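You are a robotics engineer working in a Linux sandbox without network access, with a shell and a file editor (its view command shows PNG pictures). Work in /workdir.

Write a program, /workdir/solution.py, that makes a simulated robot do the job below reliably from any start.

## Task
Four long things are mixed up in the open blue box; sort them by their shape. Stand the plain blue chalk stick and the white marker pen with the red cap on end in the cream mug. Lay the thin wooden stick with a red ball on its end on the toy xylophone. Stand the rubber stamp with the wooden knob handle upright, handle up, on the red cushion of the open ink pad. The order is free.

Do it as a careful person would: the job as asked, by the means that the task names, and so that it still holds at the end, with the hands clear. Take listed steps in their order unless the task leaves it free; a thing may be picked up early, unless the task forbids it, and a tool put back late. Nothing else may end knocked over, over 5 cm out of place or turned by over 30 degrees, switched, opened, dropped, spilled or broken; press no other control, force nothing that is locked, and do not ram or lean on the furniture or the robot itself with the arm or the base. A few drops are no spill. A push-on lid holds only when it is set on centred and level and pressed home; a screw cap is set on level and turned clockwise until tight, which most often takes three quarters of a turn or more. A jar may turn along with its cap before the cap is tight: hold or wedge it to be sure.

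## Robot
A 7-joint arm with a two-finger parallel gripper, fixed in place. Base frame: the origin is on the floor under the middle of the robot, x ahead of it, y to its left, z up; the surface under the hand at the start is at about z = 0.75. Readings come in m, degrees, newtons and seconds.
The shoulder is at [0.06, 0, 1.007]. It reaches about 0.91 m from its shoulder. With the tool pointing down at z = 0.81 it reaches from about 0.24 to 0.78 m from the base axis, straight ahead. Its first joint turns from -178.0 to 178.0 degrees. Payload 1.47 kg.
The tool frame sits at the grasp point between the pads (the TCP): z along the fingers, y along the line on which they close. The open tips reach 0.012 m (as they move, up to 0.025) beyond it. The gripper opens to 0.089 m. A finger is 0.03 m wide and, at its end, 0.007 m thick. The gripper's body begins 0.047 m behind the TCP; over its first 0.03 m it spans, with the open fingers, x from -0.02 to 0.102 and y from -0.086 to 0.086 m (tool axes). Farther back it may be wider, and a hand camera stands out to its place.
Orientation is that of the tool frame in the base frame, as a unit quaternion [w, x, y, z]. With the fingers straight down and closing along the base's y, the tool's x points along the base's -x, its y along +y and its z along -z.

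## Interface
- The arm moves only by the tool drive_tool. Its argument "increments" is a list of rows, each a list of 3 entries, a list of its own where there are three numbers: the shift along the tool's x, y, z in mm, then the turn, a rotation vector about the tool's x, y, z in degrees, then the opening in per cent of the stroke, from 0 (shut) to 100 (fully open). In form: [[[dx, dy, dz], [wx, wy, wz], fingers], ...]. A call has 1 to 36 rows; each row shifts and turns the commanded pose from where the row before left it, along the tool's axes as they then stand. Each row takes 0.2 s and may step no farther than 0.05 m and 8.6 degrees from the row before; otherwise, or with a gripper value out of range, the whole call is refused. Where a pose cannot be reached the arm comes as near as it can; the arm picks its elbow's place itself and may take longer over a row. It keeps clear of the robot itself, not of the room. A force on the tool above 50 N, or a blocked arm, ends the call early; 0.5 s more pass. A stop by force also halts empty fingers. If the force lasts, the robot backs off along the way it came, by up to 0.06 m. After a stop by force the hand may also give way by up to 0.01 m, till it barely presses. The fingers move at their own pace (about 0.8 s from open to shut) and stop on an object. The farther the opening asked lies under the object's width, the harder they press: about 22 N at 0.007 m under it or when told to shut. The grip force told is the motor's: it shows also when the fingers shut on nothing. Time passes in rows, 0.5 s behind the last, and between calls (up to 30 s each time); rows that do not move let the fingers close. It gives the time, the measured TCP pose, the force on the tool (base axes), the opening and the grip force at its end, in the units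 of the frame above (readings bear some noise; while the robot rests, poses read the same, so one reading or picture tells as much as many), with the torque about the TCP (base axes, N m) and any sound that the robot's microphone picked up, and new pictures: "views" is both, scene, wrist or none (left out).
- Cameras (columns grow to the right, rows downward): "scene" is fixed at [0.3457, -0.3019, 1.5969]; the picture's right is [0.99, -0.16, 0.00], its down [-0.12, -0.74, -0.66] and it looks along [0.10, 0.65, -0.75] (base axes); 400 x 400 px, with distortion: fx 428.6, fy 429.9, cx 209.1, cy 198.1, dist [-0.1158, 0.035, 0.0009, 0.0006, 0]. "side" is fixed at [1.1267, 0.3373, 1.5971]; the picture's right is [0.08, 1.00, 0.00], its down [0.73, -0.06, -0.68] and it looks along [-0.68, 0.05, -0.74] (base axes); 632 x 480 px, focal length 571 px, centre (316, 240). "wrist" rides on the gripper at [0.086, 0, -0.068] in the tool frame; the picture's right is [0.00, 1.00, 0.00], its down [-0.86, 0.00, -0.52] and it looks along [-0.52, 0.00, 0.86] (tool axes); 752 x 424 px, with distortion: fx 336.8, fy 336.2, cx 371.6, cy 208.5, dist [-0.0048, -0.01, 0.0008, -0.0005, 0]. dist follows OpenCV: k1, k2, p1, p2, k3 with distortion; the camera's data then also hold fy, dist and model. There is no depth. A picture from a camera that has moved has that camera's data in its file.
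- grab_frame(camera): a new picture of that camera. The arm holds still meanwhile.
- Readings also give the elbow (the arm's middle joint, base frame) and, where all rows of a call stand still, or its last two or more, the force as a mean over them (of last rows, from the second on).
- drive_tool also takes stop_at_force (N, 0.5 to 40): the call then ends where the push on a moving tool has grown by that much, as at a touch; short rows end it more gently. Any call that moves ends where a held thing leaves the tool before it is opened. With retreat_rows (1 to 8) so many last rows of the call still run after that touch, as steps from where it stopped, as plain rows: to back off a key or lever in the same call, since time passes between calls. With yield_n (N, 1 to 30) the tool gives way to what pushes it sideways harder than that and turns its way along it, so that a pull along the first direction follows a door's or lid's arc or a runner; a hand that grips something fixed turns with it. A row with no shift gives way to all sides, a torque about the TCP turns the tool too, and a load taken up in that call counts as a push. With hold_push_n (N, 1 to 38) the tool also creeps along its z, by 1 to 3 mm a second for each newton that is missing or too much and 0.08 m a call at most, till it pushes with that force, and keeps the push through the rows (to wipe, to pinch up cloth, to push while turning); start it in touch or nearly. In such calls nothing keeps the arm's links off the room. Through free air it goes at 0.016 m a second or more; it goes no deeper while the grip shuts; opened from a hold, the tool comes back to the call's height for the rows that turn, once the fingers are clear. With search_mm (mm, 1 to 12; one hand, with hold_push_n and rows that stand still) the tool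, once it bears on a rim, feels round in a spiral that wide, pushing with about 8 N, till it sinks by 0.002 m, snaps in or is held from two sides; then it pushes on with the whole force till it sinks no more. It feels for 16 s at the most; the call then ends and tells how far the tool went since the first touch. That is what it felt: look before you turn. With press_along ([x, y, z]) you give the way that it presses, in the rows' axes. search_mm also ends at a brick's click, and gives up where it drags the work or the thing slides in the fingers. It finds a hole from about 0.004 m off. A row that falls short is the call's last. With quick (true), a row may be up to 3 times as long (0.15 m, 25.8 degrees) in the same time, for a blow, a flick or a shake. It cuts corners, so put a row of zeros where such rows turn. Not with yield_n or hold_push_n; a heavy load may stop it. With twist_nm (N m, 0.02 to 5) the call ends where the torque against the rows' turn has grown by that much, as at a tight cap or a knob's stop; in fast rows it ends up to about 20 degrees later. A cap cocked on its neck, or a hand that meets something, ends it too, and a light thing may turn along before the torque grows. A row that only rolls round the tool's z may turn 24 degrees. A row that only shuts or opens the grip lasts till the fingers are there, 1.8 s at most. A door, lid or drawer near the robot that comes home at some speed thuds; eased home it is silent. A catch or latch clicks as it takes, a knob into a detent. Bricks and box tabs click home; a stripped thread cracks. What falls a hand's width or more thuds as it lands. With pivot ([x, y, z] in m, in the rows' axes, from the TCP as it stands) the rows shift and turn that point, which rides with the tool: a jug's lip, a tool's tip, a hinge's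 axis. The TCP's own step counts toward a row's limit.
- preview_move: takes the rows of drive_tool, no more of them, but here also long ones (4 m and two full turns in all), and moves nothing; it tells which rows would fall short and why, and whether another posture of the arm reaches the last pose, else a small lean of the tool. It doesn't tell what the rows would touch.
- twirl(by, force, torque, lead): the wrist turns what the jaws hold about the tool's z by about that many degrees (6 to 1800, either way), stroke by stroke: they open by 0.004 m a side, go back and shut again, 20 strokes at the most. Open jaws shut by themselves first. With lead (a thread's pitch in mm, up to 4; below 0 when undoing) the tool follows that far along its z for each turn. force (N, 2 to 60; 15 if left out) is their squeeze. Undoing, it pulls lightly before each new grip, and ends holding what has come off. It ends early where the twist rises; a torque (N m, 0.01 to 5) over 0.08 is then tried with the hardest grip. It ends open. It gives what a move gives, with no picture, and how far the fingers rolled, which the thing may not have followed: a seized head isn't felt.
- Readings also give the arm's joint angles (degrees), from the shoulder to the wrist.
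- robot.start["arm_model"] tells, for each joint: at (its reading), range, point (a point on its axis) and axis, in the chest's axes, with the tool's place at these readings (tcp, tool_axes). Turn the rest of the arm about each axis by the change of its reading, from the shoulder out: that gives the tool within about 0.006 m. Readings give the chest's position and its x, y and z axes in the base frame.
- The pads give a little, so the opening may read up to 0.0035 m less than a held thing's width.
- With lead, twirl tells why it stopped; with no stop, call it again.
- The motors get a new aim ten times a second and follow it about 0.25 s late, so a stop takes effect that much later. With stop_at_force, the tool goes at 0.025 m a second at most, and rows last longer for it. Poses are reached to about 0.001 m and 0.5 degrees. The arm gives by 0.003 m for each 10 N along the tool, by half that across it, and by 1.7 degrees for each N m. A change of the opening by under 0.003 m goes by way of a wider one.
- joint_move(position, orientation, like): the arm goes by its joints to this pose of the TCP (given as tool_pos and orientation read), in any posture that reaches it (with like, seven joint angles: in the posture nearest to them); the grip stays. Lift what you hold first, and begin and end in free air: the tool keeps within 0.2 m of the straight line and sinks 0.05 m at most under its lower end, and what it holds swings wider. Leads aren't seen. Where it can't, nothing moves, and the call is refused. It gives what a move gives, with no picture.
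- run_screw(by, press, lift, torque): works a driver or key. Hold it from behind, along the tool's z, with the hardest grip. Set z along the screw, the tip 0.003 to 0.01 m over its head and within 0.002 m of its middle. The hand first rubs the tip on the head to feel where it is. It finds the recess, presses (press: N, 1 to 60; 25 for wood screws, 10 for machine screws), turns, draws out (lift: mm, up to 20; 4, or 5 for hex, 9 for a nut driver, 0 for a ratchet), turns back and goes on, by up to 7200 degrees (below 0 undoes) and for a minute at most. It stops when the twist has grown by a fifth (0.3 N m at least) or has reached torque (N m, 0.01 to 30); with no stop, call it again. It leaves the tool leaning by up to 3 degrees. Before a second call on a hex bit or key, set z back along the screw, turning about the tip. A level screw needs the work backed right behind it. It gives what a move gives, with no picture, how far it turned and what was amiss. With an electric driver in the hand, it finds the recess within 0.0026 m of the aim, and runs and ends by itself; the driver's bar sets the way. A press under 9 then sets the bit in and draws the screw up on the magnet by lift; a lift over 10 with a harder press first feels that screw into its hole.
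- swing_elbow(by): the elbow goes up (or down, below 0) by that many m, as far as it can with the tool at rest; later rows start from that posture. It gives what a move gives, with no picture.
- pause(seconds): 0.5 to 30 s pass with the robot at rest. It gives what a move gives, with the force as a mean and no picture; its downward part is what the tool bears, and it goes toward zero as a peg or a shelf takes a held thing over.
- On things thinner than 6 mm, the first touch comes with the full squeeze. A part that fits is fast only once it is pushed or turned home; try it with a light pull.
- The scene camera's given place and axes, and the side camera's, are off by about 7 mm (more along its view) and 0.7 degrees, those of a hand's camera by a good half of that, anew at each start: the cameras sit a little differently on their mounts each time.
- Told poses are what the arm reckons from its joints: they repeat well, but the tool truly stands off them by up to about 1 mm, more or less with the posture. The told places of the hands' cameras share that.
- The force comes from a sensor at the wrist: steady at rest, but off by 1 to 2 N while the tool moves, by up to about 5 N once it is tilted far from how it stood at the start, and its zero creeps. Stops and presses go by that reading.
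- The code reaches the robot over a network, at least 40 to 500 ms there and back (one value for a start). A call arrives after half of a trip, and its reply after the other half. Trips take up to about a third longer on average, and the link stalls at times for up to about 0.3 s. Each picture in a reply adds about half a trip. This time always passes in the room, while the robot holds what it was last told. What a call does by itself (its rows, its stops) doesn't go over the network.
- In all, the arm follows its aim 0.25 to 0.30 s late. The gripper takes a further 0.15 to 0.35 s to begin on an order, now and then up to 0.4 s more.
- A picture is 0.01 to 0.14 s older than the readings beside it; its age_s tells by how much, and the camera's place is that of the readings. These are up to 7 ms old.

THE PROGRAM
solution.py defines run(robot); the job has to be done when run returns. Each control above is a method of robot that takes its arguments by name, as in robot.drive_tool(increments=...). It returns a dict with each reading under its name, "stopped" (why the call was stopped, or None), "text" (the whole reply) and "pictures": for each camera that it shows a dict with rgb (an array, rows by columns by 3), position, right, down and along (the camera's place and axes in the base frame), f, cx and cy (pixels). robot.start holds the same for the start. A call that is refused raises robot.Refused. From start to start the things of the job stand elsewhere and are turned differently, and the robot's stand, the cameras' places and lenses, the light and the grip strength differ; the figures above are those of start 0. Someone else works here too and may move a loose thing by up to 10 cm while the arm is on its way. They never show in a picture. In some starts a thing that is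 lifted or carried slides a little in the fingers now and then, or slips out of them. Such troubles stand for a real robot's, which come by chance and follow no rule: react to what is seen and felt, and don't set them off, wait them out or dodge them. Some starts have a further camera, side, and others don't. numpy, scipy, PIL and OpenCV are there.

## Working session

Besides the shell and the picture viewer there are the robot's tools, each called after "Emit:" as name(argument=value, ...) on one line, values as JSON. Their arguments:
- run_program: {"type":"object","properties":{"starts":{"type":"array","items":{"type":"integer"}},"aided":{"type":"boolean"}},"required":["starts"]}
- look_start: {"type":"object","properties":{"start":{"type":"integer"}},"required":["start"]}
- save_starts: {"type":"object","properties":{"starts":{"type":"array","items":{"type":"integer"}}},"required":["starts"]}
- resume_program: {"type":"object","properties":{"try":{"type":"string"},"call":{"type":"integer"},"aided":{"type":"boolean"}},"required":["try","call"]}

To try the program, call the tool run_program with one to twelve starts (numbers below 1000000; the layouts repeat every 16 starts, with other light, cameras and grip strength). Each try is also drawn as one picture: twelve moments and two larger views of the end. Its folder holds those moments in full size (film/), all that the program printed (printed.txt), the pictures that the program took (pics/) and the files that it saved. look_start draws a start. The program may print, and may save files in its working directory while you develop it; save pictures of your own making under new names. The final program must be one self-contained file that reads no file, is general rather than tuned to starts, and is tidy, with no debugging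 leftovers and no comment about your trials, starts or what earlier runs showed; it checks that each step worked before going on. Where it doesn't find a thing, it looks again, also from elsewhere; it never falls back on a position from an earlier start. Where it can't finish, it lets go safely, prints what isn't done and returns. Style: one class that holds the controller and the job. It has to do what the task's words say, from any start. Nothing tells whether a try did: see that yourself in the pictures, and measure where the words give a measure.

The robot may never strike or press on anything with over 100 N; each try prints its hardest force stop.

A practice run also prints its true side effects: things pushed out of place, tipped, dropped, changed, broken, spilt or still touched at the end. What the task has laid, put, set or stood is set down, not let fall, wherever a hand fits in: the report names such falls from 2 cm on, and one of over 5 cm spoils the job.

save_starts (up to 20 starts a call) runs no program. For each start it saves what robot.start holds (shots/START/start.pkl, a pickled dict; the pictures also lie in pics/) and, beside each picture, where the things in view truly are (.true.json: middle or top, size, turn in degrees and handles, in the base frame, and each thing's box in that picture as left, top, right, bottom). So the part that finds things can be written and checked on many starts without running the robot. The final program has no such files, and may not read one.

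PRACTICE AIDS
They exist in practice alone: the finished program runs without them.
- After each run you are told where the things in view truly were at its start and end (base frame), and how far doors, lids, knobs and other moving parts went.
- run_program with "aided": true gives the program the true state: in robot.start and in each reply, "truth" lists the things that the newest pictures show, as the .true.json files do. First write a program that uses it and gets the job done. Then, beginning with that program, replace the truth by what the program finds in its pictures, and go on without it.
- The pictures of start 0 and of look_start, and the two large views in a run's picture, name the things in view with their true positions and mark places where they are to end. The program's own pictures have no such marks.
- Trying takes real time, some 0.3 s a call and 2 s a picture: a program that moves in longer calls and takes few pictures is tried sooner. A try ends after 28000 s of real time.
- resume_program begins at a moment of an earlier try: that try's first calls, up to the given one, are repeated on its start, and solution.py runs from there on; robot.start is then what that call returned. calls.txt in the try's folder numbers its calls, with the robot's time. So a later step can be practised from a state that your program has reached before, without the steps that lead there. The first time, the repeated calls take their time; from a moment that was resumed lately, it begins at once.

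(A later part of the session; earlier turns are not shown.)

```bash
cd /workdir && ls . dev src runs && cat src/a_geo.py src/b_things.py
```

```text
.:
dev
pics
runs
shots
solution.py
src
start0

dev:
a1.py
a2.py
a3.py
a4.py
a5.py
collect.py
lib.py
m_scene.png
m_w0.png
m_w1.png
montage.py
show.py
t1.py
t2.py
t3.py
t4.py
t5.py
v.png

runs:
002_start0
003_start0
003_start3
004_start10
004_start12
004_start13
004_start2
004_start5
004_start6
004_start7
004_start8

src:
a_geo.py
b_things.py
c_vision.py
d_arm.py
e_plan.py
from types import SimpleNamespace

import cv2
import numpy as np
from scipy.spatial.transform import Rotation

# ---------------------------------------------------------------- geometry
# Lengths are in metres, angles in degrees, poses are 4 x 4 matrices.

UP = np.array([0.0, 0.0, 1.0])


def shift(x=0.0, y=0.0, z=0.0):
    pose = np.tile(np.eye(4), np.broadcast(x, y, z).shape + (1, 1))
    pose[..., 0, 3], pose[..., 1, 3], pose[..., 2, 3] = x, y, z
    return pose


def turn(axis, angle):
    angle = np.radians(angle)
    i, j = {"x": (1, 2), "y": (2, 0), "z": (0, 1)}[axis]
    pose = np.tile(np.eye(4), np.shape(angle) + (1, 1))
    pose[..., i, i] = pose[..., j, j] = np.cos(angle)
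    pose[..., j, i], pose[..., i, j] = np.sin(angle), -np.sin(angle)
    return pose


def twist(step):
    """The pose of a shift step[:3] with a rotation vector step[3:] (radians)."""
    pose = shift(*step[:3])
    pose[:3, :3] = Rotation.from_rotvec(step[3:]).as_matrix()
    return pose


def invert(pose):
    return np.linalg.inv(pose)


def carry(pose, points):
    """Points (n x 3) given in the frame of one or many poses, in the outer frame."""
    return points @ np.swapaxes(pose[..., :3, :3], -1, -2) + pose[..., None, :3, 3]


def heading(vector):
    return np.degrees(np.arctan2(vector[..., 1], vector[..., 0]))


def wrap(angle):
    return (angle + 180.0) % 360.0 - 180.0


def cuboid(x, y, z):
    """The corners of a block, given its range along each axis."""
    return np.array([[a, b, c] for a in x for b in y for c in z], float)


def lathe(*rings, sides=24):
    """Points of a round body about z, given as (height, radius) rings."""
    angle = np.linspace(0, 2 * np.pi, sides, endpoint=False)
    return np.concatenate([np.c_[r * np.cos(angle), r * np.sin(angle), np.full(sides, z)]
                           for z, r in rings])


def ball(z, radius, height=None):
    angle = np.linspace(0, np.pi, 11)
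    return lathe(*zip(z + (height or radius) * np.cos(angle), radius * np.sin(angle)), sides=20)


def rounded(x, y, corner, *heights):
    """Points of an upright prism of half sides x and y with rounded edges."""
    ring = lathe((0, corner), sides=16) @ turn("z", 11.25)[:3, :3]
    ring[:, :2] += np.sign(ring[:, :2]) * [x - corner, y - corner]
    return np.concatenate([ring + z * UP for z in heights])


# ------------------------------------------------------------------ things

TABLE = 0.75
BOX_HALF = np.array([0.1365, 0.0865])
BOX_HEIGHT, BOX_WALL, BOX_FLOOR = 0.097, 0.003, 0.004
MUG_HEIGHT, MUG_FLOOR, MUG_INNER, MUG_OUTER = 0.095, 0.007, 0.036, 0.0395
BAR_HEIGHT, CUSHION_HEIGHT = 0.040, 0.014
CUSHION_HALF = np.array([0.048, 0.029])
BAR_COLOURS = ("orange", "amber", "yellow", "lime", "green", "cyan", "azure", "violet")

# Each colour: hue (middle, tolerance), saturation range, brightness range (the table is 1).
COLOURS = {
    "navy": ((220, 22), (0.42, 2), (0.08, 2)),
    "chalk": ((218, 14), (0.2, 0.56), (0.55, 2)),
    "red": ((0, 14), (0.42, 2), (0.2, 2)),
    "white": (None, (-1, 0.2), (0.55, 2)),
    "bare": (None, (-1, 0.13), (0.4, 2)),
    "beech": ((35, 18), (0.15, 0.45), (0.25, 2)),
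    "oak": ((29, 14), (0.3, 0.72), (0.2, 2)),
    "cream": ((43, 14), (0.1, 0.6), (0.1, 2)),
    "hollow": ((42, 12), (0.2, 0.6), (0.1, 0.85)),
    "black": (None, (-1, 0.55), (-1, 0.4)),
    "orange": ((26, 8), (0.3, 2), (0.65, 2)),
    "amber": ((35, 8), (0.3, 2), (0.65, 2)),
    "yellow": ((51, 10), (0.3, 2), (0.65, 2)),
    "lime": ((76, 16), (0.13, 2), (0.65, 2)),
    "green": ((150, 25), (0.15, 2), (0.65, 2)),
    "cyan": ((198, 10), (0.18, 0.55), (0.65, 2)),
    "azure": ((213, 10), (0.2, 0.6), (0.65, 2)),
    "violet": ((230, 10), (0.15, 0.5), (0.65, 2)),
}


def part(colour, points, solid=True):
    """A convex piece of one colour. Solid ones hide each other."""
    blend = np.random.default_rng(0).dirichlet(np.full(len(points), 1.5 / len(points)), 200)
    inside = 0.85 * blend @ points + 0.15 * points.mean(0)
    probes = [inside[0]]
    while len(probes) < 12:
        apart = np.linalg.norm(inside[:, None] - probes, axis=2).min(1)
        probes.append(inside[apart.argmax()])
    return SimpleNamespace(colour=colour, points=points, solid=solid, probes=np.array(probes),
                           width=np.median(np.ptp(points, axis=0)))


def thing(name, parts, rests=(np.eye(4),), turns=360):
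    """A rigid thing, with the ways it can rest on a level surface.

    Its first part is the easiest to spot; it looks the same after turns degrees."""
    points = np.concatenate([piece.points for piece in parts])
    points = np.r_[points, np.zeros((1, 3))]
    item = SimpleNamespace(name=name, parts=[piece for piece in parts if piece.colour], pieces=parts, turns=turns, points=points,
                           length=points[:, 2].max(), middle=(points.min(0) + points.max(0)) / 2)
    item.rests = [resting(item, rest) for rest in rests]
    return item


def resting(item, pose):
    """The pose raised so that the thing's lowest point is at z = 0."""
    return shift(z=-carry(pose, item.points)[:, 2].min()) @ pose


def plate(x, y, height):
    return cuboid(x, (-y, y), (height,))


# The four long things have their z along their length and their foot at z = 0.
CHALK = thing("chalk", [part("chalk", rounded(0.010, 0.0155, 0.004, 0, 0.096))],
              (np.eye(4), turn("y", 90), turn("x", 90)), turns=180)
MARKER = thing("marker", [part("red", lathe((0.0875, 0.009), (0.131, 0.009), (0.135, 0.007))),
                          part("white", lathe((0.0075, 0.0085), (0.086, 0.0085))),
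                          part("red", lathe((0, 0.008), (0.0075, 0.0083)))], (turn("y", 90),))
MALLET = thing("mallet", [part("red", ball(0.1605, 0.0105)),
                          part("beech", lathe((0, 0.004), (0.151, 0.004), sides=12))],
               (turn("y", 87.7),))
STAMP = thing("stamp", [part("oak", ball(0.062, 0.016)),
                        part("oak", rounded(0.0305, 0.0155, 0.004, 0.006, 0.021)),
                        part("oak", lathe((0.021, 0.007), (0.05, 0.008), sides=12)),
                        part(None, rounded(0.029, 0.014, 0.002, 0, 0.006), solid=False)],
              (np.eye(4), turn("x", 90), turn("y", 108)))
BOX = thing("blue box", [part("navy", cuboid(*np.c_[-BOX_HALF, BOX_HALF], (0, BOX_HEIGHT)))], turns=180)
MUG = thing("mug", [part("hollow", lathe((MUG_HEIGHT, MUG_INNER), sides=36), solid=False),
                    part("cream", lathe((0, 0.034), (0.01, MUG_OUTER), (MUG_HEIGHT, MUG_OUTER), sides=36))],
            turns=1)
PAD = thing("ink pad", [part("red", plate((-0.05, 0.05), 0.031, CUSHION_HEIGHT), solid=False)]
            + [part("black", cuboid((-0.055, 0.055), (side * 0.0315, side * 0.036), (0.015,)), solid=False)
               for side in (1, -1)], turns=180)
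XYLOPHONE = thing("xylophone", [
    part(BAR_COLOURS[i], plate(0.02155 * i + np.array([-0.0906, -0.0734]), 0.039 - 0.0007 * i, BAR_HEIGHT),
         solid=False) for i in (4, 0, 1, 2, 3, 5, 6, 7)])
```

```bash
cd /workdir && cat src/c_vision.py
```

```text
# ------------------------------------------------------------------ vision

# How freely a fitted pose may shift along x, y, z and turn about them.
ON_A_LEVEL = (0.01, 0.01, 0, 0, 0, 10)
ANY_WAY = (0.01, 0.01, 0.005, 8, 8, 10)
IN_THE_FINGERS = (0.004, 0.001, 0.005, 1, 6, 1)
MAP_CELLS = np.arange(-1.1, 1.1, 0.01)


def table_white(rgb, previous=None):
    """The colour of the bare table in a picture, which stands for white."""
    pixels = rgb[::4, ::4].reshape(-1, 3).astype(np.float32) + 1
    white = np.float32([215, 205, 190]) if previous is None else previous
    for spread in (0.2, 0.08, 0.05) if previous is None else (0.07,):
        level = pixels / white
        plain = (level.min(1) > (1 - spread) * level.max(1)) & (level.max(1) > 0.7)
        sound = plain & (pixels.max(1) < 250)
        if previous is None and sound.mean() > 0.01:
            bright = pixels[sound, 1] >= np.median(pixels[sound, 1])
            white = np.median(pixels[sound][bright], axis=0)
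        if plain.mean() > 0.05:
            white = white * np.percentile(pixels[plain, 1], 60) / white[1]
    return white.astype(np.float32)


def make_view(picture, white):
    """A picture made white-balanced and free of distortion, with its camera."""
    focal = np.array([picture["f"], picture.get("fy", picture["f"])])
    centre = np.array([picture["cx"], picture["cy"]])
    matrix = np.array([[focal[0], 0, centre[0]], [0, focal[1], centre[1]], [0, 0, 1]])
    height, width = picture["rgb"].shape[:2]
    maps = cv2.initUndistortRectifyMap(matrix, np.array(picture.get("dist", np.zeros(5)), float),
                                       None, matrix, (width, height), cv2.CV_32FC1)
    image = np.minimum(picture["rgb"].astype(np.float32) / white, 255 / white.max())
    image = cv2.remap(image, *maps, cv2.INTER_LINEAR, borderMode=cv2.BORDER_REPLICATE)
    image = cv2.GaussianBlur(image, (0, 0), 0.6)
    pose = shift(*picture["position"])
    axes = np.c_[picture["right"], picture["down"], picture["along"]]
    pose[:3, :3] = Rotation.from_matrix(axes).as_matrix()
    clear = np.zeros((height, width), np.float32)
    clear[3:-3, 3:-3] = 1
    return SimpleNamespace(image=image, hsv=cv2.cvtColor(image, cv2.COLOR_RGB2HSV), pose=pose,
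                           focal=focal, centre=centre, clear=clear, colours={}, blobs={})


def colour_map(view, colour):
    """How well each pixel matches a named colour, from 0 to 1."""
    if colour not in view.colours:
        hue, *limits = COLOURS[colour]
        match = np.ones(view.clear.shape, np.float32)
        if hue:
            match *= np.clip((hue[1] - np.abs(wrap(view.hsv[..., 0] - hue[0]))) / 8 + 0.5, 0, 1)
        for channel, (low, high), soft in zip((1, 2), limits, (0.06, 0.1)):
            level = view.hsv[..., channel]
            match *= np.clip(np.minimum(level - low, high - level) / soft + 0.5, 0, 1)
        view.colours[colour] = match
    return view.colours[colour]


def project(view, points):
    local = (points - view.pose[:3, 3]) @ view.pose[:3, :3]
    return local[..., :2] / np.maximum(local[..., 2:], 1e-3) * view.focal + view.centre


def on_level(view, pixels, height):
    """Where the lines of sight through pixels meet a level plane."""
    rays = np.c_[(pixels - view.centre) / view.focal, np.ones(len(pixels))] @ view.pose[:3, :3].T
    eye = view.pose[:3, 3]
    return eye + rays * ((height - eye[2]) / np.minimum(rays[:, 2:], -1e-3))


def sample(image, pixels):
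    """The image between its pixels; zero outside it."""
    flat = np.clip(pixels.reshape(-1, 2), -10, 1e4).astype(np.float32)
    grid = np.resize(flat, (len(flat) // 1024 + 1, 1024, 2))
    values = cv2.remap(image, grid, None, cv2.INTER_LINEAR)
    return values.reshape(-1, *image.shape[2:])[:len(flat)].reshape(pixels.shape[:-1] + image.shape[2:])


def silhouette(view, bodies, margin):
    """The pixels of convex bodies (arrays of points), widened by a margin."""
    mask = np.zeros(view.clear.shape, np.float32)
    for points in bodies:
        points = points[(points - view.pose[:3, 3]) @ view.pose[:3, 2] > 0.005]
        if len(points):
            hull = cv2.convexHull(np.clip(project(view, points), -4000, 4000).astype(np.int32))
            cv2.fillConvexPoly(mask, hull, 1)
            cv2.polylines(mask, [hull], True, 1, 2 * margin + 1)
    return mask


def masked(view, hidden=(), within=None, margin=3):
    """The same view without what some bodies hide, and only within others if given."""
    clear = view.clear * (1 - silhouette(view, hidden, margin))
    if within is not None:
        clear *= silhouette(view, within, margin)
    return SimpleNamespace(**{**vars(view), "clear": clear, "blobs": {}})


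def outline(view, parts, pose):
    """For each part the visible points of its outline, with their outward normals."""
    rings = []
    for piece in parts:
        points = carry(pose, piece.points)
        pixels = np.clip(project(view, points), -4000, 4000)
        order = cv2.convexHull(pixels.astype(np.float32), returnPoints=False)[:, 0]
        sides = np.roll(pixels[order], -1, 0) - pixels[order]
        lengths = np.linalg.norm(sides, axis=1) + 1e-9
        normals = np.c_[sides[:, 1], -sides[:, 0]] / lengths[:, None]
        rings.append((points[order], pixels[order], lengths, normals,
                      np.linalg.norm(points.mean(0) - view.pose[:3, 3])))
    for piece, (corners, _, lengths, normals, depth) in zip(parts, rings):
        ends = np.cumsum(lengths)
        along = np.arange(1, ends[-1], max(2.0, ends[-1] / 240))
        side = np.searchsorted(ends, along)
        left = ((ends[side] - along) / lengths[side])[:, None]
        points = corners[side] * left + np.roll(corners, -1, 0)[side] * (1 - left)
        pixels = project(view, points)
        shown = sample(view.clear, pixels) > 0.99
        for other, (_, ring, _, outward, other_depth) in zip(parts, rings):
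            if other is not piece and other.solid and piece.solid and (
                    other.colour == piece.colour or other_depth < depth):
                outside = (pixels @ outward.T - (ring * outward).sum(1)).max(1)
                shown &= outside > (1.5 if other.colour == piece.colour else -1.0)
        yield piece, points[shown], normals[side][shown], len(along)


def find_edges(view, parts, pose, reach):
    """Looks across the outline, reach pixels either way, for the true edges.

    Gives the outline's points, each one's distance to its edge in pixels, how that
    shrinks as the point moves in space, and how clear the edge is."""
    offsets = np.arange(-reach - 2, reach + 2.1, 0.5)
    found = [(np.zeros((0, 3)), np.zeros(0), np.zeros((0, 3)), np.zeros(0))]
    for piece, points, normals, _ in outline(view, parts, pose):
        if not len(points):
            continue
        pixels = project(view, points)
        lines = pixels[:, None] + offsets[:, None] * normals[:, None]
        colours, match = sample(view.image, lines), sample(colour_map(view, piece.colour), lines)
        contrast = np.linalg.norm(colours[:, 6:-2] - colours[:, 2:-6], axis=2)
        clarity = np.clip(match[:, :-8] - match[:, 8:], 0, 1) * sample(view.clear, lines[:, 4:-4])
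        near = offsets[4:-4]
        best = np.argmax(contrast * clarity * (1 - 0.5 * (near / reach) ** 2), axis=1)
        peak = contrast * (np.abs(near - near[best, None]) <= 1.5)
        peak = np.clip(peak - 0.7 * peak.max(1, keepdims=True), 0, None) + 1e-9
        depth = (points - view.pose[:3, 3]) @ view.pose[:3, 2]
        slope = np.c_[normals * view.focal, -(normals * (pixels - view.centre)).sum(1)]
        found.append((points, (peak * near).sum(1) / peak.sum(1),
                      slope / depth[:, None] @ view.pose[:3, :3].T,
                      clarity[np.arange(len(best)), best]))
    return [np.concatenate(column) for column in zip(*found)]


def solve_robustly(slopes, gaps, weights, spread, moved, scale):
    """One least-squares step that ignores stray edges and heeds the expected spread."""
    step = np.zeros(len(spread))
    for _ in range(4):
        trust = weights / (1 + ((gaps - slopes @ step) / scale) ** 2) ** 2 * 0.1
        step = np.linalg.solve((slopes.T * trust) @ slopes + np.diag(spread ** -2.0),
                               (slopes.T * trust) @ gaps - moved * spread ** -2.0)
    return step


def fit(views, parts, pose, spread, frame=None, reaches=(8, 6, 4, 3, 2)):
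    """Moves a pose till the parts' outlines lie on the edges in all views.

    spread tells how freely it may shift along and turn about the axes of frame."""
    if frame is None:
        frame = shift(*carry(pose, np.concatenate([p.points.mean(0)[None] for p in parts])).mean(0))
    spread = np.r_[spread[:3], np.radians(spread[3:])] + 1e-7
    moved = np.zeros(6)
    for reach in reaches:
        edges = [find_edges(view, parts, pose, reach) for view in views]
        points, gaps, slopes, weights = (np.concatenate(column) for column in zip(*edges))
        points, slopes = carry(invert(frame), points), slopes @ frame[:3, :3]
        step = solve_robustly(np.c_[slopes, np.cross(points, slopes)], gaps, weights, spread,
                              moved, 0.6 * reach)
        pose = frame @ twist(step) @ invert(frame) @ pose
        moved += step
    return pose


def fit_camera(views, parts, pose):
    """Finds how the camera truly sits on its mount from views of a known body.

    Corrects the views; gives that correction and the body's pose."""
    spread = np.r_[0.05, 0.05, 0.3, [0.004] * 3, [np.radians(0.4)] * 3, 0.5]
    moved, correction = np.zeros(10), np.eye(4)  # the last unknown: how far blur shifts an edge
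    for reach in (14, 10, 7, 5, 3, 3):
        rows = []
        for view in views:
            points, gaps, slopes, weights = find_edges(view, parts, pose, reach)
            local, local_slopes = carry(invert(view.pose), points), slopes @ view.pose[:3, :3]
            rows.append((np.c_[slopes[:, :2], np.cross(points - pose[:3, 3], slopes)[:, 2],
                               -local_slopes, -np.cross(local, local_slopes), np.ones(len(gaps))],
                         gaps - moved[9], weights))
        step = solve_robustly(*(np.concatenate(column) for column in zip(*rows)), spread, moved,
                              0.6 * reach)
        place = shift(*pose[:3, 3])
        pose = place @ twist([*step[:2], 0, 0, 0, step[2]]) @ invert(place) @ pose
        correction = correction @ twist(step[3:9])
        for view in views:
            view.pose = view.pose @ twist(step[3:9])
        moved += step
    return correction, pose


def likeness(views, parts, pose):
    """How well the views bear out parts at a pose (0 to 1), and how much of them they show."""
    tally = {id(piece): np.zeros(4) for piece in parts}
    shown = 0.0
    for view in views:
        counts = np.zeros(2)
        for piece, points, normals, whole in outline(view, parts, pose):
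            match, pixels = colour_map(view, piece.colour), project(view, points)
            probes = project(view, carry(pose, piece.probes))
            clear = sample(view.clear, probes)
            edge = np.clip(sample(match, pixels - 1.5 * normals) - sample(match, pixels + 2.5 * normals), 0, 1)
            tally[id(piece)] += edge.sum(), len(edge), sample(match, probes) @ clear, clear.sum()
            counts += clear.sum(), len(clear)
        shown = max(shown, counts[0] / counts[1])
    scores = [(edge / max(edges, 1) + fill / fills) / 2
              for edge, edges, fill, fills in tally.values() if fills >= 2]
    return (float(np.exp(np.log(np.add(scores, 0.01)).mean())) if scores else 0.0), shown


def rough_likeness(views, item, poses):
    """A quick rating of many poses: the parts' colours are there, and not all around too."""
    total, count = np.zeros((2, len(item.parts), len(poses)))
    for view in views:
        distance = np.median(np.linalg.norm(carry(poses, item.middle[None])[:, 0] - view.pose[:3, 3], axis=1))
        for i, piece in enumerate(item.parts):
            size = round(1.25 ** round(np.log(piece.width * view.focal[0] / distance) / np.log(1.25)))
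            key = piece.colour, size
            if key not in view.blobs:
                match = colour_map(view, piece.colour)
                near, far = (cv2.blur(match, (2 * int(k * size) + 1,) * 2) for k in (0.2, 1.3))
                view.blobs[key] = np.dstack([(near - 0.8 * far) * view.clear, view.clear])
            values = sample(view.blobs[key], project(view, carry(poses, piece.probes))).sum(1)
            total[i] += values[:, 0]
            count[i] += values[:, 1]
    return np.sqrt(np.clip(total / (count + 4), 0, None)).mean(0)


def candidates(views, item, rest, level, allowed, keep):
    """The most promising poses of a thing that rests in one way on one level."""
    key = item.parts[0]
    key_point = carry(rest, key.points).mean(0)
    step = key.width / 3
    spots = []
    for view in views:
        rows, columns = np.nonzero((colour_map(view, key.colour) * view.clear)[::2, ::2] > 0.5)
        spots.append(on_level(view, 2.0 * np.c_[columns, rows], level + key_point[2])[:, :2])
    spots = np.concatenate(spots)
    spots = np.unique(np.round(spots[allowed(spots)] / step), axis=0) * step
    if not len(spots):
        return []

    def place(guess):
        return (shift(guess[:, 0], guess[:, 1], level) @ turn("z", guess[:, 2])
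                @ shift(*-key_point[:2]) @ rest)

    if len(spots) > 300:
        alone = SimpleNamespace(parts=[key], middle=item.middle)
        spots = spots[np.argsort(-rough_likeness(views, alone, place(np.c_[spots, 0 * spots[:, 0]])))[:300]]
    yaw_step = min(15.0, np.degrees(min(p.width for p in item.parts) / np.ptp(item.points, axis=0).max()) * 2)
    guess = np.array([[*spot, yaw] for spot in spots for yaw in np.arange(0, item.turns, yaw_step)])
    rating = rough_likeness(views, item, place(guess))
    best = []
    while len(best) < 2 * keep and rating.max() > 0.1:
        best.append(guess[rating.argmax()])
        off = guess - best[-1]
        turned = np.abs(wrap(off[:, 2] * 360 / item.turns)) * item.turns / 360
        rating[(np.hypot(off[:, 0], off[:, 1]) < 0.8 * key.width) & (turned < 35)] = 0
    if not best:
        return []
    best, random = np.array(best), np.random.default_rng(0)
    for scale in (0.7, 0.4, 0.2):
        jitter = np.r_[np.zeros((1, 3)), random.normal(size=(50, 3))] * [step, step, yaw_step] * scale
        trials = best[:, None] + jitter
        rating = rough_likeness(views, item, place(trials.reshape(-1, 3))).reshape(len(best), -1)
        best = trials[np.arange(len(best)), rating.argmax(1)]
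    return list(place(best[np.argsort(-rating.max(1))[:keep]]))


def sighting(views, item, pose):
    """A pose with its score: its likeness, less when little of the thing is shown."""
    score, shown = likeness(views, item.parts, pose)
    return pose, score * min(1.0, shown / 0.5)


def search(views, item, allowed, levels=(TABLE,), rests=None, spread=ON_A_LEVEL, keep=3):
    """The pose of a thing that fits the views best, with its score.

    allowed tells for places (n x 2) whether the thing's first part may be there."""
    found = [sighting(views, item, fit(views, item.parts, pose, spread, reaches=(10, 7, 4, 3)))
             for level in levels for rest in rests or item.rests
             for pose in candidates(views, item, rest, level, allowed, keep)]
    return max(found, key=lambda entry: entry[1], default=(None, 0.0))


def around(point, radius):
    return lambda spots: np.linalg.norm(spots - point[:2], axis=1) < radius


def fit_in_hand(view, item, tool, held):
    """How a thing sits between the fingers (its pose in the tool frame), with its score."""
    pads = tool @ shift(z=0.012)
    x, z, angle = (grid.ravel() for grid in np.meshgrid(
        np.arange(-0.018, 0.019, 0.003), np.arange(-0.009, 0.022, 0.003), np.arange(-60, 61, 5.0)))
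    expected = tool @ held
    poses = pads @ shift(x, 0, z) @ turn("y", angle) @ invert(pads) @ expected
    rating = rough_likeness([view], item, poses) - 2 * np.hypot(x, z) - 0.001 * np.abs(angle)
    best = None, 0.0
    for start, bonus in ((expected, 0.04), (poses[rating.argmax()], 0.0)):
        pose = fit([view], item.parts, start, IN_THE_FINGERS, pads, reaches=(20, 14, 9, 6, 4, 3))
        score = sighting([view], item, pose)[1] + bonus
        if score > best[1]:
            best = invert(tool) @ pose, score
    return best


def clutter_heights(views):
    """A map of how high unknown things may stand: space before bare table is free."""
    x, y = np.meshgrid(MAP_CELLS, MAP_CELLS, indexing="ij")
    heights = np.full(x.shape, TABLE)
    bare = [cv2.blur(colour_map(view, "bare") * view.clear, (5, 5)) for view in views]
    for z in TABLE + np.arange(0.005, 0.1, 0.01):
        points = np.dstack([x, y, np.full(x.shape, z)])
        free = np.any([sample(mask, project(view, points)) > 0.7 for view, mask in zip(views, bare)], axis=0)
        heights[~free] = z + 0.005
    return heights
```

```bash
cd /workdir && cat src/d_arm.py src/e_plan.py
```

```text
# ------------------------------------------------------------ arm and hand

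STROKE = 0.0889
FINGER_HALF = 0.015


def fingertip(opening):
    """How far the fingertips reach beyond the TCP; they swing on parallel links."""
    return np.sqrt(0.055 ** 2 - (0.0355 - (STROKE - opening) / 2) ** 2) - 0.0299


def taper(near, far):
    """The corners of a body between two rectangles, each given as (z, x range, y range)."""
    return np.concatenate([cuboid(x, y, (z,)) for z, x, y in (near, far)])


def finger_bodies(opening):
    tip, inner, across = fingertip(opening), opening / 2, (-FINGER_HALF, FINGER_HALF)
    blade = taper((tip, across, (inner, inner + 0.007)), (tip - 0.036, across, (inner, inner + 0.010)))
    root = taper((tip - 0.036, across, (inner, inner + 0.014)),
                 (tip - 0.066, across, (inner + 0.004, inner + 0.036)))
    return [body * [1, side, 1] for body in (blade, root) for side in (1, -1)]


def hand_bodies(opening):
    """The gripper without its fingers: knuckles, body, side block, camera, bracket and wrist."""
    wide = 0.058 + 0.028 * opening / STROKE
    return [taper((fingertip(opening) - 0.06, (-0.01, 0.01), (-wide, wide)), (-0.085, (-0.01, 0.01), (-wide, wide))),
            taper((-0.047, (-0.02, 0.02), (-0.053, 0.053)), (-0.077, (-0.023, 0.023), (-0.053, 0.053))),
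            taper((-0.077, (-0.023, 0.023), (-0.053, 0.053)), (-0.15, (-0.04, 0.04), (-0.05, 0.05))),
            taper((-0.085, (-0.05, -0.02), (-0.02, 0.02)), (-0.135, (-0.052, -0.02), (-0.02, 0.02))),
            taper((-0.052, (0.07, 0.104), (-0.023, 0.023)), (-0.092, (0.07, 0.112), (-0.023, 0.023))),
            taper((-0.075, (0.07, 0.1), (-0.012, 0.012)), (-0.145, (0.02, 0.05), (-0.012, 0.012))),
            taper((-0.15, (-0.042, 0.042), (-0.042, 0.042)), (-0.27, (-0.048, 0.048), (-0.048, 0.048)))]


def skin(bodies, spacing):
    """Points all over the faces of eight-cornered bodies."""
    points = []
    for body in bodies:
        corners = body.reshape(2, 2, 2, 3)
        steps = [np.linspace(0, 1, int(np.linalg.norm(np.diff(corners, axis=k), axis=-1).max() / spacing) + 2)
                 for k in range(3)]
        grid = np.stack(np.meshgrid(*steps, indexing="ij"), -1).reshape(-1, 3)
        grid = grid[((grid == 0) | (grid == 1)).any(1)]
        points.append(np.einsum("ni,nj,nk,ijkc->nc", *(np.c_[1 - t, t] for t in grid.T), corners))
    return np.concatenate(points)


def make_arm(model, chest):
    """The arm's joints in the base frame, from the robot's own model of them."""
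    tool = shift(*(chest + model["tcp"]))
    tool[:3, :3] = Rotation.from_matrix(np.transpose(model["tool_axes"])).as_matrix()
    axes = np.array(model["axis"])
    axes /= np.linalg.norm(axes, axis=1, keepdims=True)
    return SimpleNamespace(at=np.array(model["at"]), limits=np.array(model["range"]), axes=axes,
                           points=chest + model["point"], tool=tool, shoulder=chest + model["point"][1])


def forward(arm, joints):
    """For postures (n x 7): the tool poses, and each joint's axis and a point on it."""
    pose = np.tile(np.eye(4), (len(joints), 1, 1))
    axes, points = np.zeros((2, len(joints), 7, 3))
    for i, (axis, point) in enumerate(zip(arm.axes, arm.points)):
        axes[:, i], points[:, i] = pose[:, :3, :3] @ axis, pose[:, :3, :3] @ point + pose[:, :3, 3]
        angle = np.radians(joints[:, i] - arm.at[i])[:, None, None]
        cross = np.zeros((4, 4))
        cross[:3, :3] = np.cross(np.eye(3), axis)
        cross[:3, 3] = -np.cross(axis, point)
        pose = pose + np.sin(angle) * (pose @ cross) + (1 - np.cos(angle)) * (pose @ (cross @ cross))
    return pose @ arm.tool, axes, points


def postures(arm, tools):
    """Elbow-up joint angles for tool poses, and how awkward each is (inf: out of reach)."""
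    wrist = tools[:, :3, 3] - 0.25 * tools[:, :3, 2] - arm.shoulder
    bearing = heading(wrist)
    joints = np.tile([0.0, 0, 0, 105, 0, 70, 0], (len(tools), 1))
    joints[:, 0] = bearing
    joints[:, 1] = np.interp(np.hypot(wrist[:, 0], wrist[:, 1]), (0.2, 0.75), (-30, 50))
    joints[:, 6] = wrap(bearing - heading(tools[:, :3, 1]) - 90)
    ease = np.array([1, 1, 0.15, 1, 0.6, 1, 1])
    for _ in range(25):
        poses, axes, points = forward(arm, joints)
        turning = np.cross(poses[:, :3, :3], tools[:, :3, :3], axis=1).sum(2) / 2
        error = np.c_[tools[:, :3, 3] - poses[:, :3, 3], 0.3 * turning]
        slopes = np.concatenate([np.cross(axes, poses[:, None, :3, 3] - points), 0.3 * axes], axis=2)
        weighted = slopes * ease[:, None]
        step = (weighted @ np.linalg.solve(np.swapaxes(slopes, 1, 2) @ weighted + 5e-4 * np.eye(6),
                                           error[..., None]))[..., 0]
        joints += np.degrees(step / np.maximum(1, np.abs(step).max(1, keepdims=True) / 0.4))
    joints = wrap(joints)
    room = np.minimum(joints - arm.limits[:, 0], arm.limits[:, 1] - joints).min(1)
    hand = carry(tools, np.array([[0, 0, 0], [0.09, 0, -0.07], [0, 0, -0.1], [0, 0, -0.25]])) - arm.shoulder
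    from_column = np.hypot(hand[..., 0], hand[..., 1]).min(1)
    stretch = np.linalg.norm(points[:, 4] - arm.shoulder, axis=1)
    cost = (np.exp((12 - room) / 8) + np.exp((0.16 - from_column) / 0.02) + np.exp((stretch - 0.635) / 0.01)
            + (joints[:, 2] / 60) ** 2 + (joints[:, 4] / 110) ** 2 + (joints[:, 6] / 250) ** 2
            + np.exp(-(joints[:, 5] / 15) ** 2) * (joints[:, 4] / 30) ** 2)
    flipped = np.einsum("nij,nij->n", poses[:, :3, :3], tools[:, :3, :3]) < 2.9
    cost[(np.linalg.norm(error, axis=1) > 0.001) | flipped | (room < 6) | (from_column < 0.14)] = np.inf
    return joints, cost


def between(start, end, stride, sweep=6.0):
    """Poses along the straight way from one pose to another, without the first."""
    turning = Rotation.from_matrix(start[:3, :3].T @ end[:3, :3]).as_rotvec()
    count = int(max(np.linalg.norm(end[:3, 3] - start[:3, 3]) / stride,
                    np.degrees(np.linalg.norm(turning)) / sweep)) + 1
    shares = np.arange(1, count + 1)[:, None] / count
    poses = shift(*(start[:3, 3] + shares * (end[:3, 3] - start[:3, 3])).T)
    poses[:, :3, :3] = start[:3, :3] @ Rotation.from_rotvec(shares * turning).as_matrix()
    return poses


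def swing(arm, start, end, tool, goal, load, floor):
    """Poses along a gentle sweep of the joints that keeps the load's points above a height."""
    shares = np.linspace(0, 1, 120)
    poses = forward(arm, start + shares[:, None] * (end - start))[0]
    first, last = (Rotation.from_matrix(poses[i, :3, :3].T @ pose[:3, :3]).as_rotvec()
                   for i, pose in ((0, tool), (-1, goal)))
    poses[:, :3, :3] = poses[:, :3, :3] @ Rotation.from_rotvec(
        np.outer(1 - shares, first) + np.outer(shares, last)).as_matrix()
    poses[:, :3, 3] += (np.outer(1 - shares, tool[:3, 3] - poses[0, :3, 3])
                        + np.outer(shares, goal[:3, 3] - poses[-1, :3, 3]))
    lowest = carry(poses, load)[..., 2].min(1)
    poses[:, 2, 3] += np.maximum(lowest[0] + shares * (lowest[-1] - lowest[0]),
                                 min(floor, lowest[0], lowest[-1])) - lowest
    steps = invert(poses[:-1]) @ poses[1:]
    effort = np.r_[0, np.cumsum(np.maximum(np.linalg.norm(steps[:, :3, 3], axis=1) / 0.035,
                                           np.degrees(Rotation.from_matrix(steps[:, :3, :3]).magnitude()) / 6))]
    pace = np.sin(np.linspace(0, np.pi, int(effort[-1] * 1.35) + 5)[1:-1]) ** 0.5
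    marks = np.interp(np.cumsum(pace) / pace.sum() * effort[-1], effort, np.arange(len(poses)))
    return poses[np.round(marks).astype(int)]


# ---------------------------------------------------------------- planning

CARRY_HEIGHT = TABLE + 0.12   # what moves over the table stays above this
FINGER_GAP = 0.0018           # between the fingertips and the surface under a lying thing


def block(pose, points):
    """An obstacle: the bounding block of points, placed at a pose."""
    low, high = points.min(0), points.max(0)
    return invert(pose @ shift(*(low + high) / 2)), (high - low) / 2


def blocks_of(item, pose):
    return [block(pose, piece.points) for piece in item.pieces]


def box_walls(pose):
    x, y = BOX_HALF
    walls = ([cuboid((side * x, side * (x - BOX_WALL)), (-y, y), (0, BOX_HEIGHT)) for side in (1, -1)]
             + [cuboid((-x, x), (side * y, side * (y - BOX_WALL)), (0, BOX_HEIGHT)) for side in (1, -1)])
    return [block(pose, wall) for wall in walls]


def inside(pose, half, points, margin=0.0):
    """Whether points lie over a rectangle of half sides half at a pose."""
    local = (points[..., :2] - pose[:2, 3]) @ pose[:2, :2]
    return (np.abs(local) < np.add(half, margin)).all(-1)


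def ground(world, points):
    """The height of the known surface under points."""
    height = np.full(points.shape[:-1], TABLE)
    for pose, half, level in world.surfaces:
        height[inside(pose, half, points)] = level
    return height


def clearance(world, poses, points, blocks=(), with_ground=False):
    """For each pose, the least distance of the points it carries from all obstacles."""
    places = carry(poses, points)
    low = places[..., 2] < CARRY_HEIGHT + 0.04
    near = places[low]
    distance = near[:, 2] - ground(world, near) if with_ground else np.full(len(near), 0.05)
    for inverse, half in [*world.blocks, *blocks]:
        outside = np.abs(carry(inverse, near)) - half
        distance = np.minimum(distance, np.linalg.norm(np.maximum(outside, 0), axis=1))
    radial = np.linalg.norm(near[:, :2] - world.mug[:2, 3], axis=1)
    distance = np.minimum(distance, np.hypot(np.maximum(0, np.maximum(MUG_INNER - radial, radial - MUG_OUTER)),
                                             np.maximum(0, near[:, 2] - TABLE - MUG_HEIGHT)))
    distances = np.full(low.shape, 0.05)
    distances[low] = distance
    return distances.min(1)


def crowding(room, least):
    """The cost of coming close to an obstacle."""
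    return np.where(room > least, 2 * np.exp((least - np.maximum(room, 0)) / 0.004), np.inf)


def hand_cost(world, tools, opening, blocks=()):
    """What it costs to have the hand at these poses; blocks are those of the thing it handles."""
    fingers, body = skin(finger_bodies(opening), 0.005), skin(hand_bodies(opening), 0.008)
    corners = carry(tools, np.concatenate(finger_bodies(opening)))
    cost = np.where((corners[..., 2] - ground(world, corners)).min(1) > 0.0005, 0.0, np.inf)
    for points, extra, with_ground, least in ((fingers, (), False, 0.002), (body, blocks, True, 0.004)):
        open_ = np.flatnonzero(np.isfinite(cost))
        for some in np.array_split(open_, len(open_) // 100 + 1):
            cost[some] += crowding(clearance(world, tools[some], points, extra, with_ground), least)
    places = carry(tools, np.r_[fingers[::6], body[::6]])
    cells = np.clip(np.round((places[..., :2] - MAP_CELLS[0]) / 0.01).astype(int), 0, len(MAP_CELLS) - 1)
    return cost + 60 * np.clip(world.clutter[cells[..., 0], cells[..., 1]] - places[..., 2], 0, None).max(1)


def tool_cost(world, tools, openings, blocks=()):
    """The cost of working at these tool poses and coming to them from above."""
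    lean = np.degrees(np.arccos(np.clip(-tools[:, 2, 2], -1, 1)))
    cost = np.where(lean < 68, (lean / 55) ** 4, np.inf)
    for opening in np.unique(openings):
        some = np.isfinite(cost) & (openings == opening)
        if some.any():
            cost[some] += hand_cost(world, tools[some], opening, blocks)
    for rise in (0.0, 0.11):
        some = np.isfinite(cost)
        if some.any():
            cost[some] += postures(world.arm, shift(z=rise) @ tools[some])[1] / 2
    return cost


def grips(item, pose):
    """Where a thing may be pinched: (place along it, closing direction, width, cost)."""
    if item is CHALK:
        return [(place, pose[:3, axis], width, extra + 0.2 * (place == 0.048))
                for place in (0.012, 0.025, 0.048, 0.071, 0.084)
                for axis, width, extra in ((0, 0.02, 0.0), (1, 0.031, 0.3))]
    if item is STAMP and pose[2, 2] > 0.8:
        return [(0.062, turn("z", angle)[:3, 0], 0.032, 0.0) for angle in range(0, 180, 15)]
    across = np.cross(UP, pose[:3, 2]) + 1e-6 * pose[:3, 0]
    across /= np.linalg.norm(across)
    if item is STAMP:
        return [(0.062, across, 0.032, 0.0), (0.013, pose[:3, 0], 0.062, 0.6), (0.013, pose[:3, 1], 0.032, 0.6)]
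    if item is MARKER:
        places = [(place, 0.018, 0.3 * abs(place - 0.0675) / 0.05 + 0.1 * (place < 0.06))
                  for place in (0.015, 0.025, 0.035, 0.05, 0.0675, 0.1, 0.11, 0.12)]
    else:
        places = [(place, 0.008, 12 * abs(place - 0.105)) for place in (0.03, 0.06, 0.085, 0.105, 0.125)]
    rolls = [(Rotation.from_rotvec(np.radians(roll) * pose[:3, 2]).apply(across), abs(roll) / 12)
             for roll in (0, 12, -12)]
    return [(place, closing, width, cost + extra) for place, width, cost in places for closing, extra in rolls]


def grasps(world, item, pose):
    """Ways to take a thing: tool poses, with the width gripped, the opening and a cost."""
    tilts = np.arange(-56, 57, 8.0)
    entries = []
    for place, closing, width, cost in grips(item, pose):
        if abs(closing[2]) > 0.6:
            continue
        point = carry(pose, place * UP[None])[0]
        for y in (closing, -closing):
            z = y[2] * y - UP
            z /= np.linalg.norm(z)
            grip = shift(*point)
            grip[:3, :3] = np.c_[np.cross(y, z), y, z]
            for spare, extra in ((0.024, 0.0), (0.012, 0.8)):
                tools = grip @ turn("y", tilts) @ shift(z=0.013 - fingertip(width))
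                tips = carry(tools, np.concatenate(finger_bodies(width + spare)[:2] + finger_bodies(width)[:2]))
                rise = np.maximum(0, (ground(world, tips) + FINGER_GAP - tips[..., 2]).max(1))
                pads = carry(tools, cuboid((-FINGER_HALF, FINGER_HALF), (0,), (fingertip(width),)))
                bite = point[2] - rise - pads[..., 2].min(1)
                entries += [(tool, width, width + spare, cost + extra + (tilt / 70) ** 2 + np.exp((0.002 - depth) / 0.002))
                            for tool, tilt, depth in zip(shift(z=rise) @ tools, tilts, bite) if depth > 0.002]
    tools, widths, openings, costs = (np.array(column) for column in zip(*entries))
    return SimpleNamespace(tools=tools, held=invert(tools) @ pose, widths=widths, openings=openings,
                           costs=costs + tool_cost(world, tools, openings, blocks_of(item, pose)))


def release_opening(width):
    return width + 0.007


def load_cost(world, item, poses):
    """The cost of the thing itself coming close to obstacles at these poses."""
    corners = [piece.points for piece in item.pieces]
    points = np.concatenate([share * body + (1 - share) * body[::-1] * [0, 0, 1] + (1 - share) * body * [1, 1, 0]
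                             for body in corners for share in np.linspace(0.5, 1, 6)])
    return crowding(clearance(world, poses, points), 0.002)


def end_over_end(item):
    return shift(z=item.length) @ turn("x", 180)


def goals(world, item):
    """The poses in which a thing is where it belongs, with a cost for each."""
    entries = []
    if item is STAMP:
        entries = [(world.pad @ shift(x, 0, CUSHION_HEIGHT) @ turn("z", half + off), (off / 18) ** 2 + 50 * abs(x))
                   for half in (0, 180) for off in (0, 12, -12, 24, -24) for x in (0, 0.01, -0.01)]
    elif item is MALLET:
        lying = shift(-item.length / 2) @ item.rests[0]
        entries = [(world.xylophone @ shift(-0.004, 0, BAR_HEIGHT) @ turn("z", half + off) @ lying @ turn("z", roll),
                    (off / 8) ** 2) for half in (0, 180) for off in (0, 8, -8) for roll in range(0, 360, 12)]
    else:
        floor = shift(*world.mug[:2, 3], TABLE + MUG_FLOOR)
        if item is CHALK:
            spots = [(floor @ turn("z", angle) @ shift(side), 100 * (0.009 - abs(side)))
                     for angle in range(0, 360, 20) for side in (0.009, -0.009, 0.004, -0.004)]
        else:
            x, y = (grid.ravel() for grid in np.meshgrid(*[np.arange(-0.024, 0.025, 0.002)] * 2))
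            places = (floor @ shift(x, y))[np.hypot(x, y) < 0.025]
            room = clearance(world, places, np.outer(np.arange(0, 0.11, 0.01), UP))
            spots = [(places[room.argmax()] @ turn("z", angle), 0.0) for angle in range(0, 360, 20)]
        entries = [(pose @ end, cost) for pose, cost in spots for end in (np.eye(4), end_over_end(item))]
    poses, costs = (np.array(column) for column in zip(*entries))
    return poses, costs + load_cost(world, item, poses)


def stages(world, item):
    """Poses on the box's floor from which a thing could be taken anew, with a cost for each."""
    ends = [np.eye(4)] + ([end_over_end(item)] if item is CHALK else [])
    centred = shift(*-carry(item.rests[0], item.middle[None])[0, :2]) @ item.rests[0]
    poses = np.array([world.box @ shift(x, 0, BOX_FLOOR) @ turn("z", angle) @ centred @ end
                      for x in (0, 0.045, -0.045) for angle in range(0, 360, 45) for end in ends])
    return poses, load_cost(world, item, poses)


def placings(world, held, widths, poses, costs):
    """The cost of setting a thing down at each pose (columns) with each hold (rows)."""
    tools = poses[None] @ invert(held)[:, None]
    total = np.tile(costs, (len(held), 1)) + (np.degrees(np.arcsin(np.clip(tools[..., 2, 1], -1, 1))) / 20) ** 2
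    some = total < 6
    openings = np.tile(release_opening(widths)[:, None], len(poses))
    total[some] += tool_cost(world, tools[some], openings[some])
    total[~some] = np.inf
    return total


def plan_direct(world, item, pose, poses, costs, budget=60):
    """The best grasp for bringing a thing to one of some poses: (cost, grasp, pose index)."""
    options = grasps(world, item, pose)
    down = -(poses[None, :, 2, :3] * options.held[:, None, 2, :3]).sum(-1)
    promise = options.costs + (np.degrees(np.arccos(np.clip(down.max(1), -1, 1))) / 55) ** 4
    order = [i for i in np.argsort(promise) if promise[i] < 10]
    best = np.inf, None, None
    for first in range(0, len(order), budget):
        some = order[first:first + budget]
        if promise[some[0]] > best[0] - 0.3:
            break
        total = options.costs[some, None] + placings(world, options.held[some], options.widths[some], poses, costs)
        row, column = np.unravel_index(total.argmin(), total.shape)
        if total[row, column] < best[0]:
            i = some[row]
            best = total[row, column], SimpleNamespace(
                held=options.held[i], width=options.widths[i], opening=options.openings[i]), column
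    return best
```

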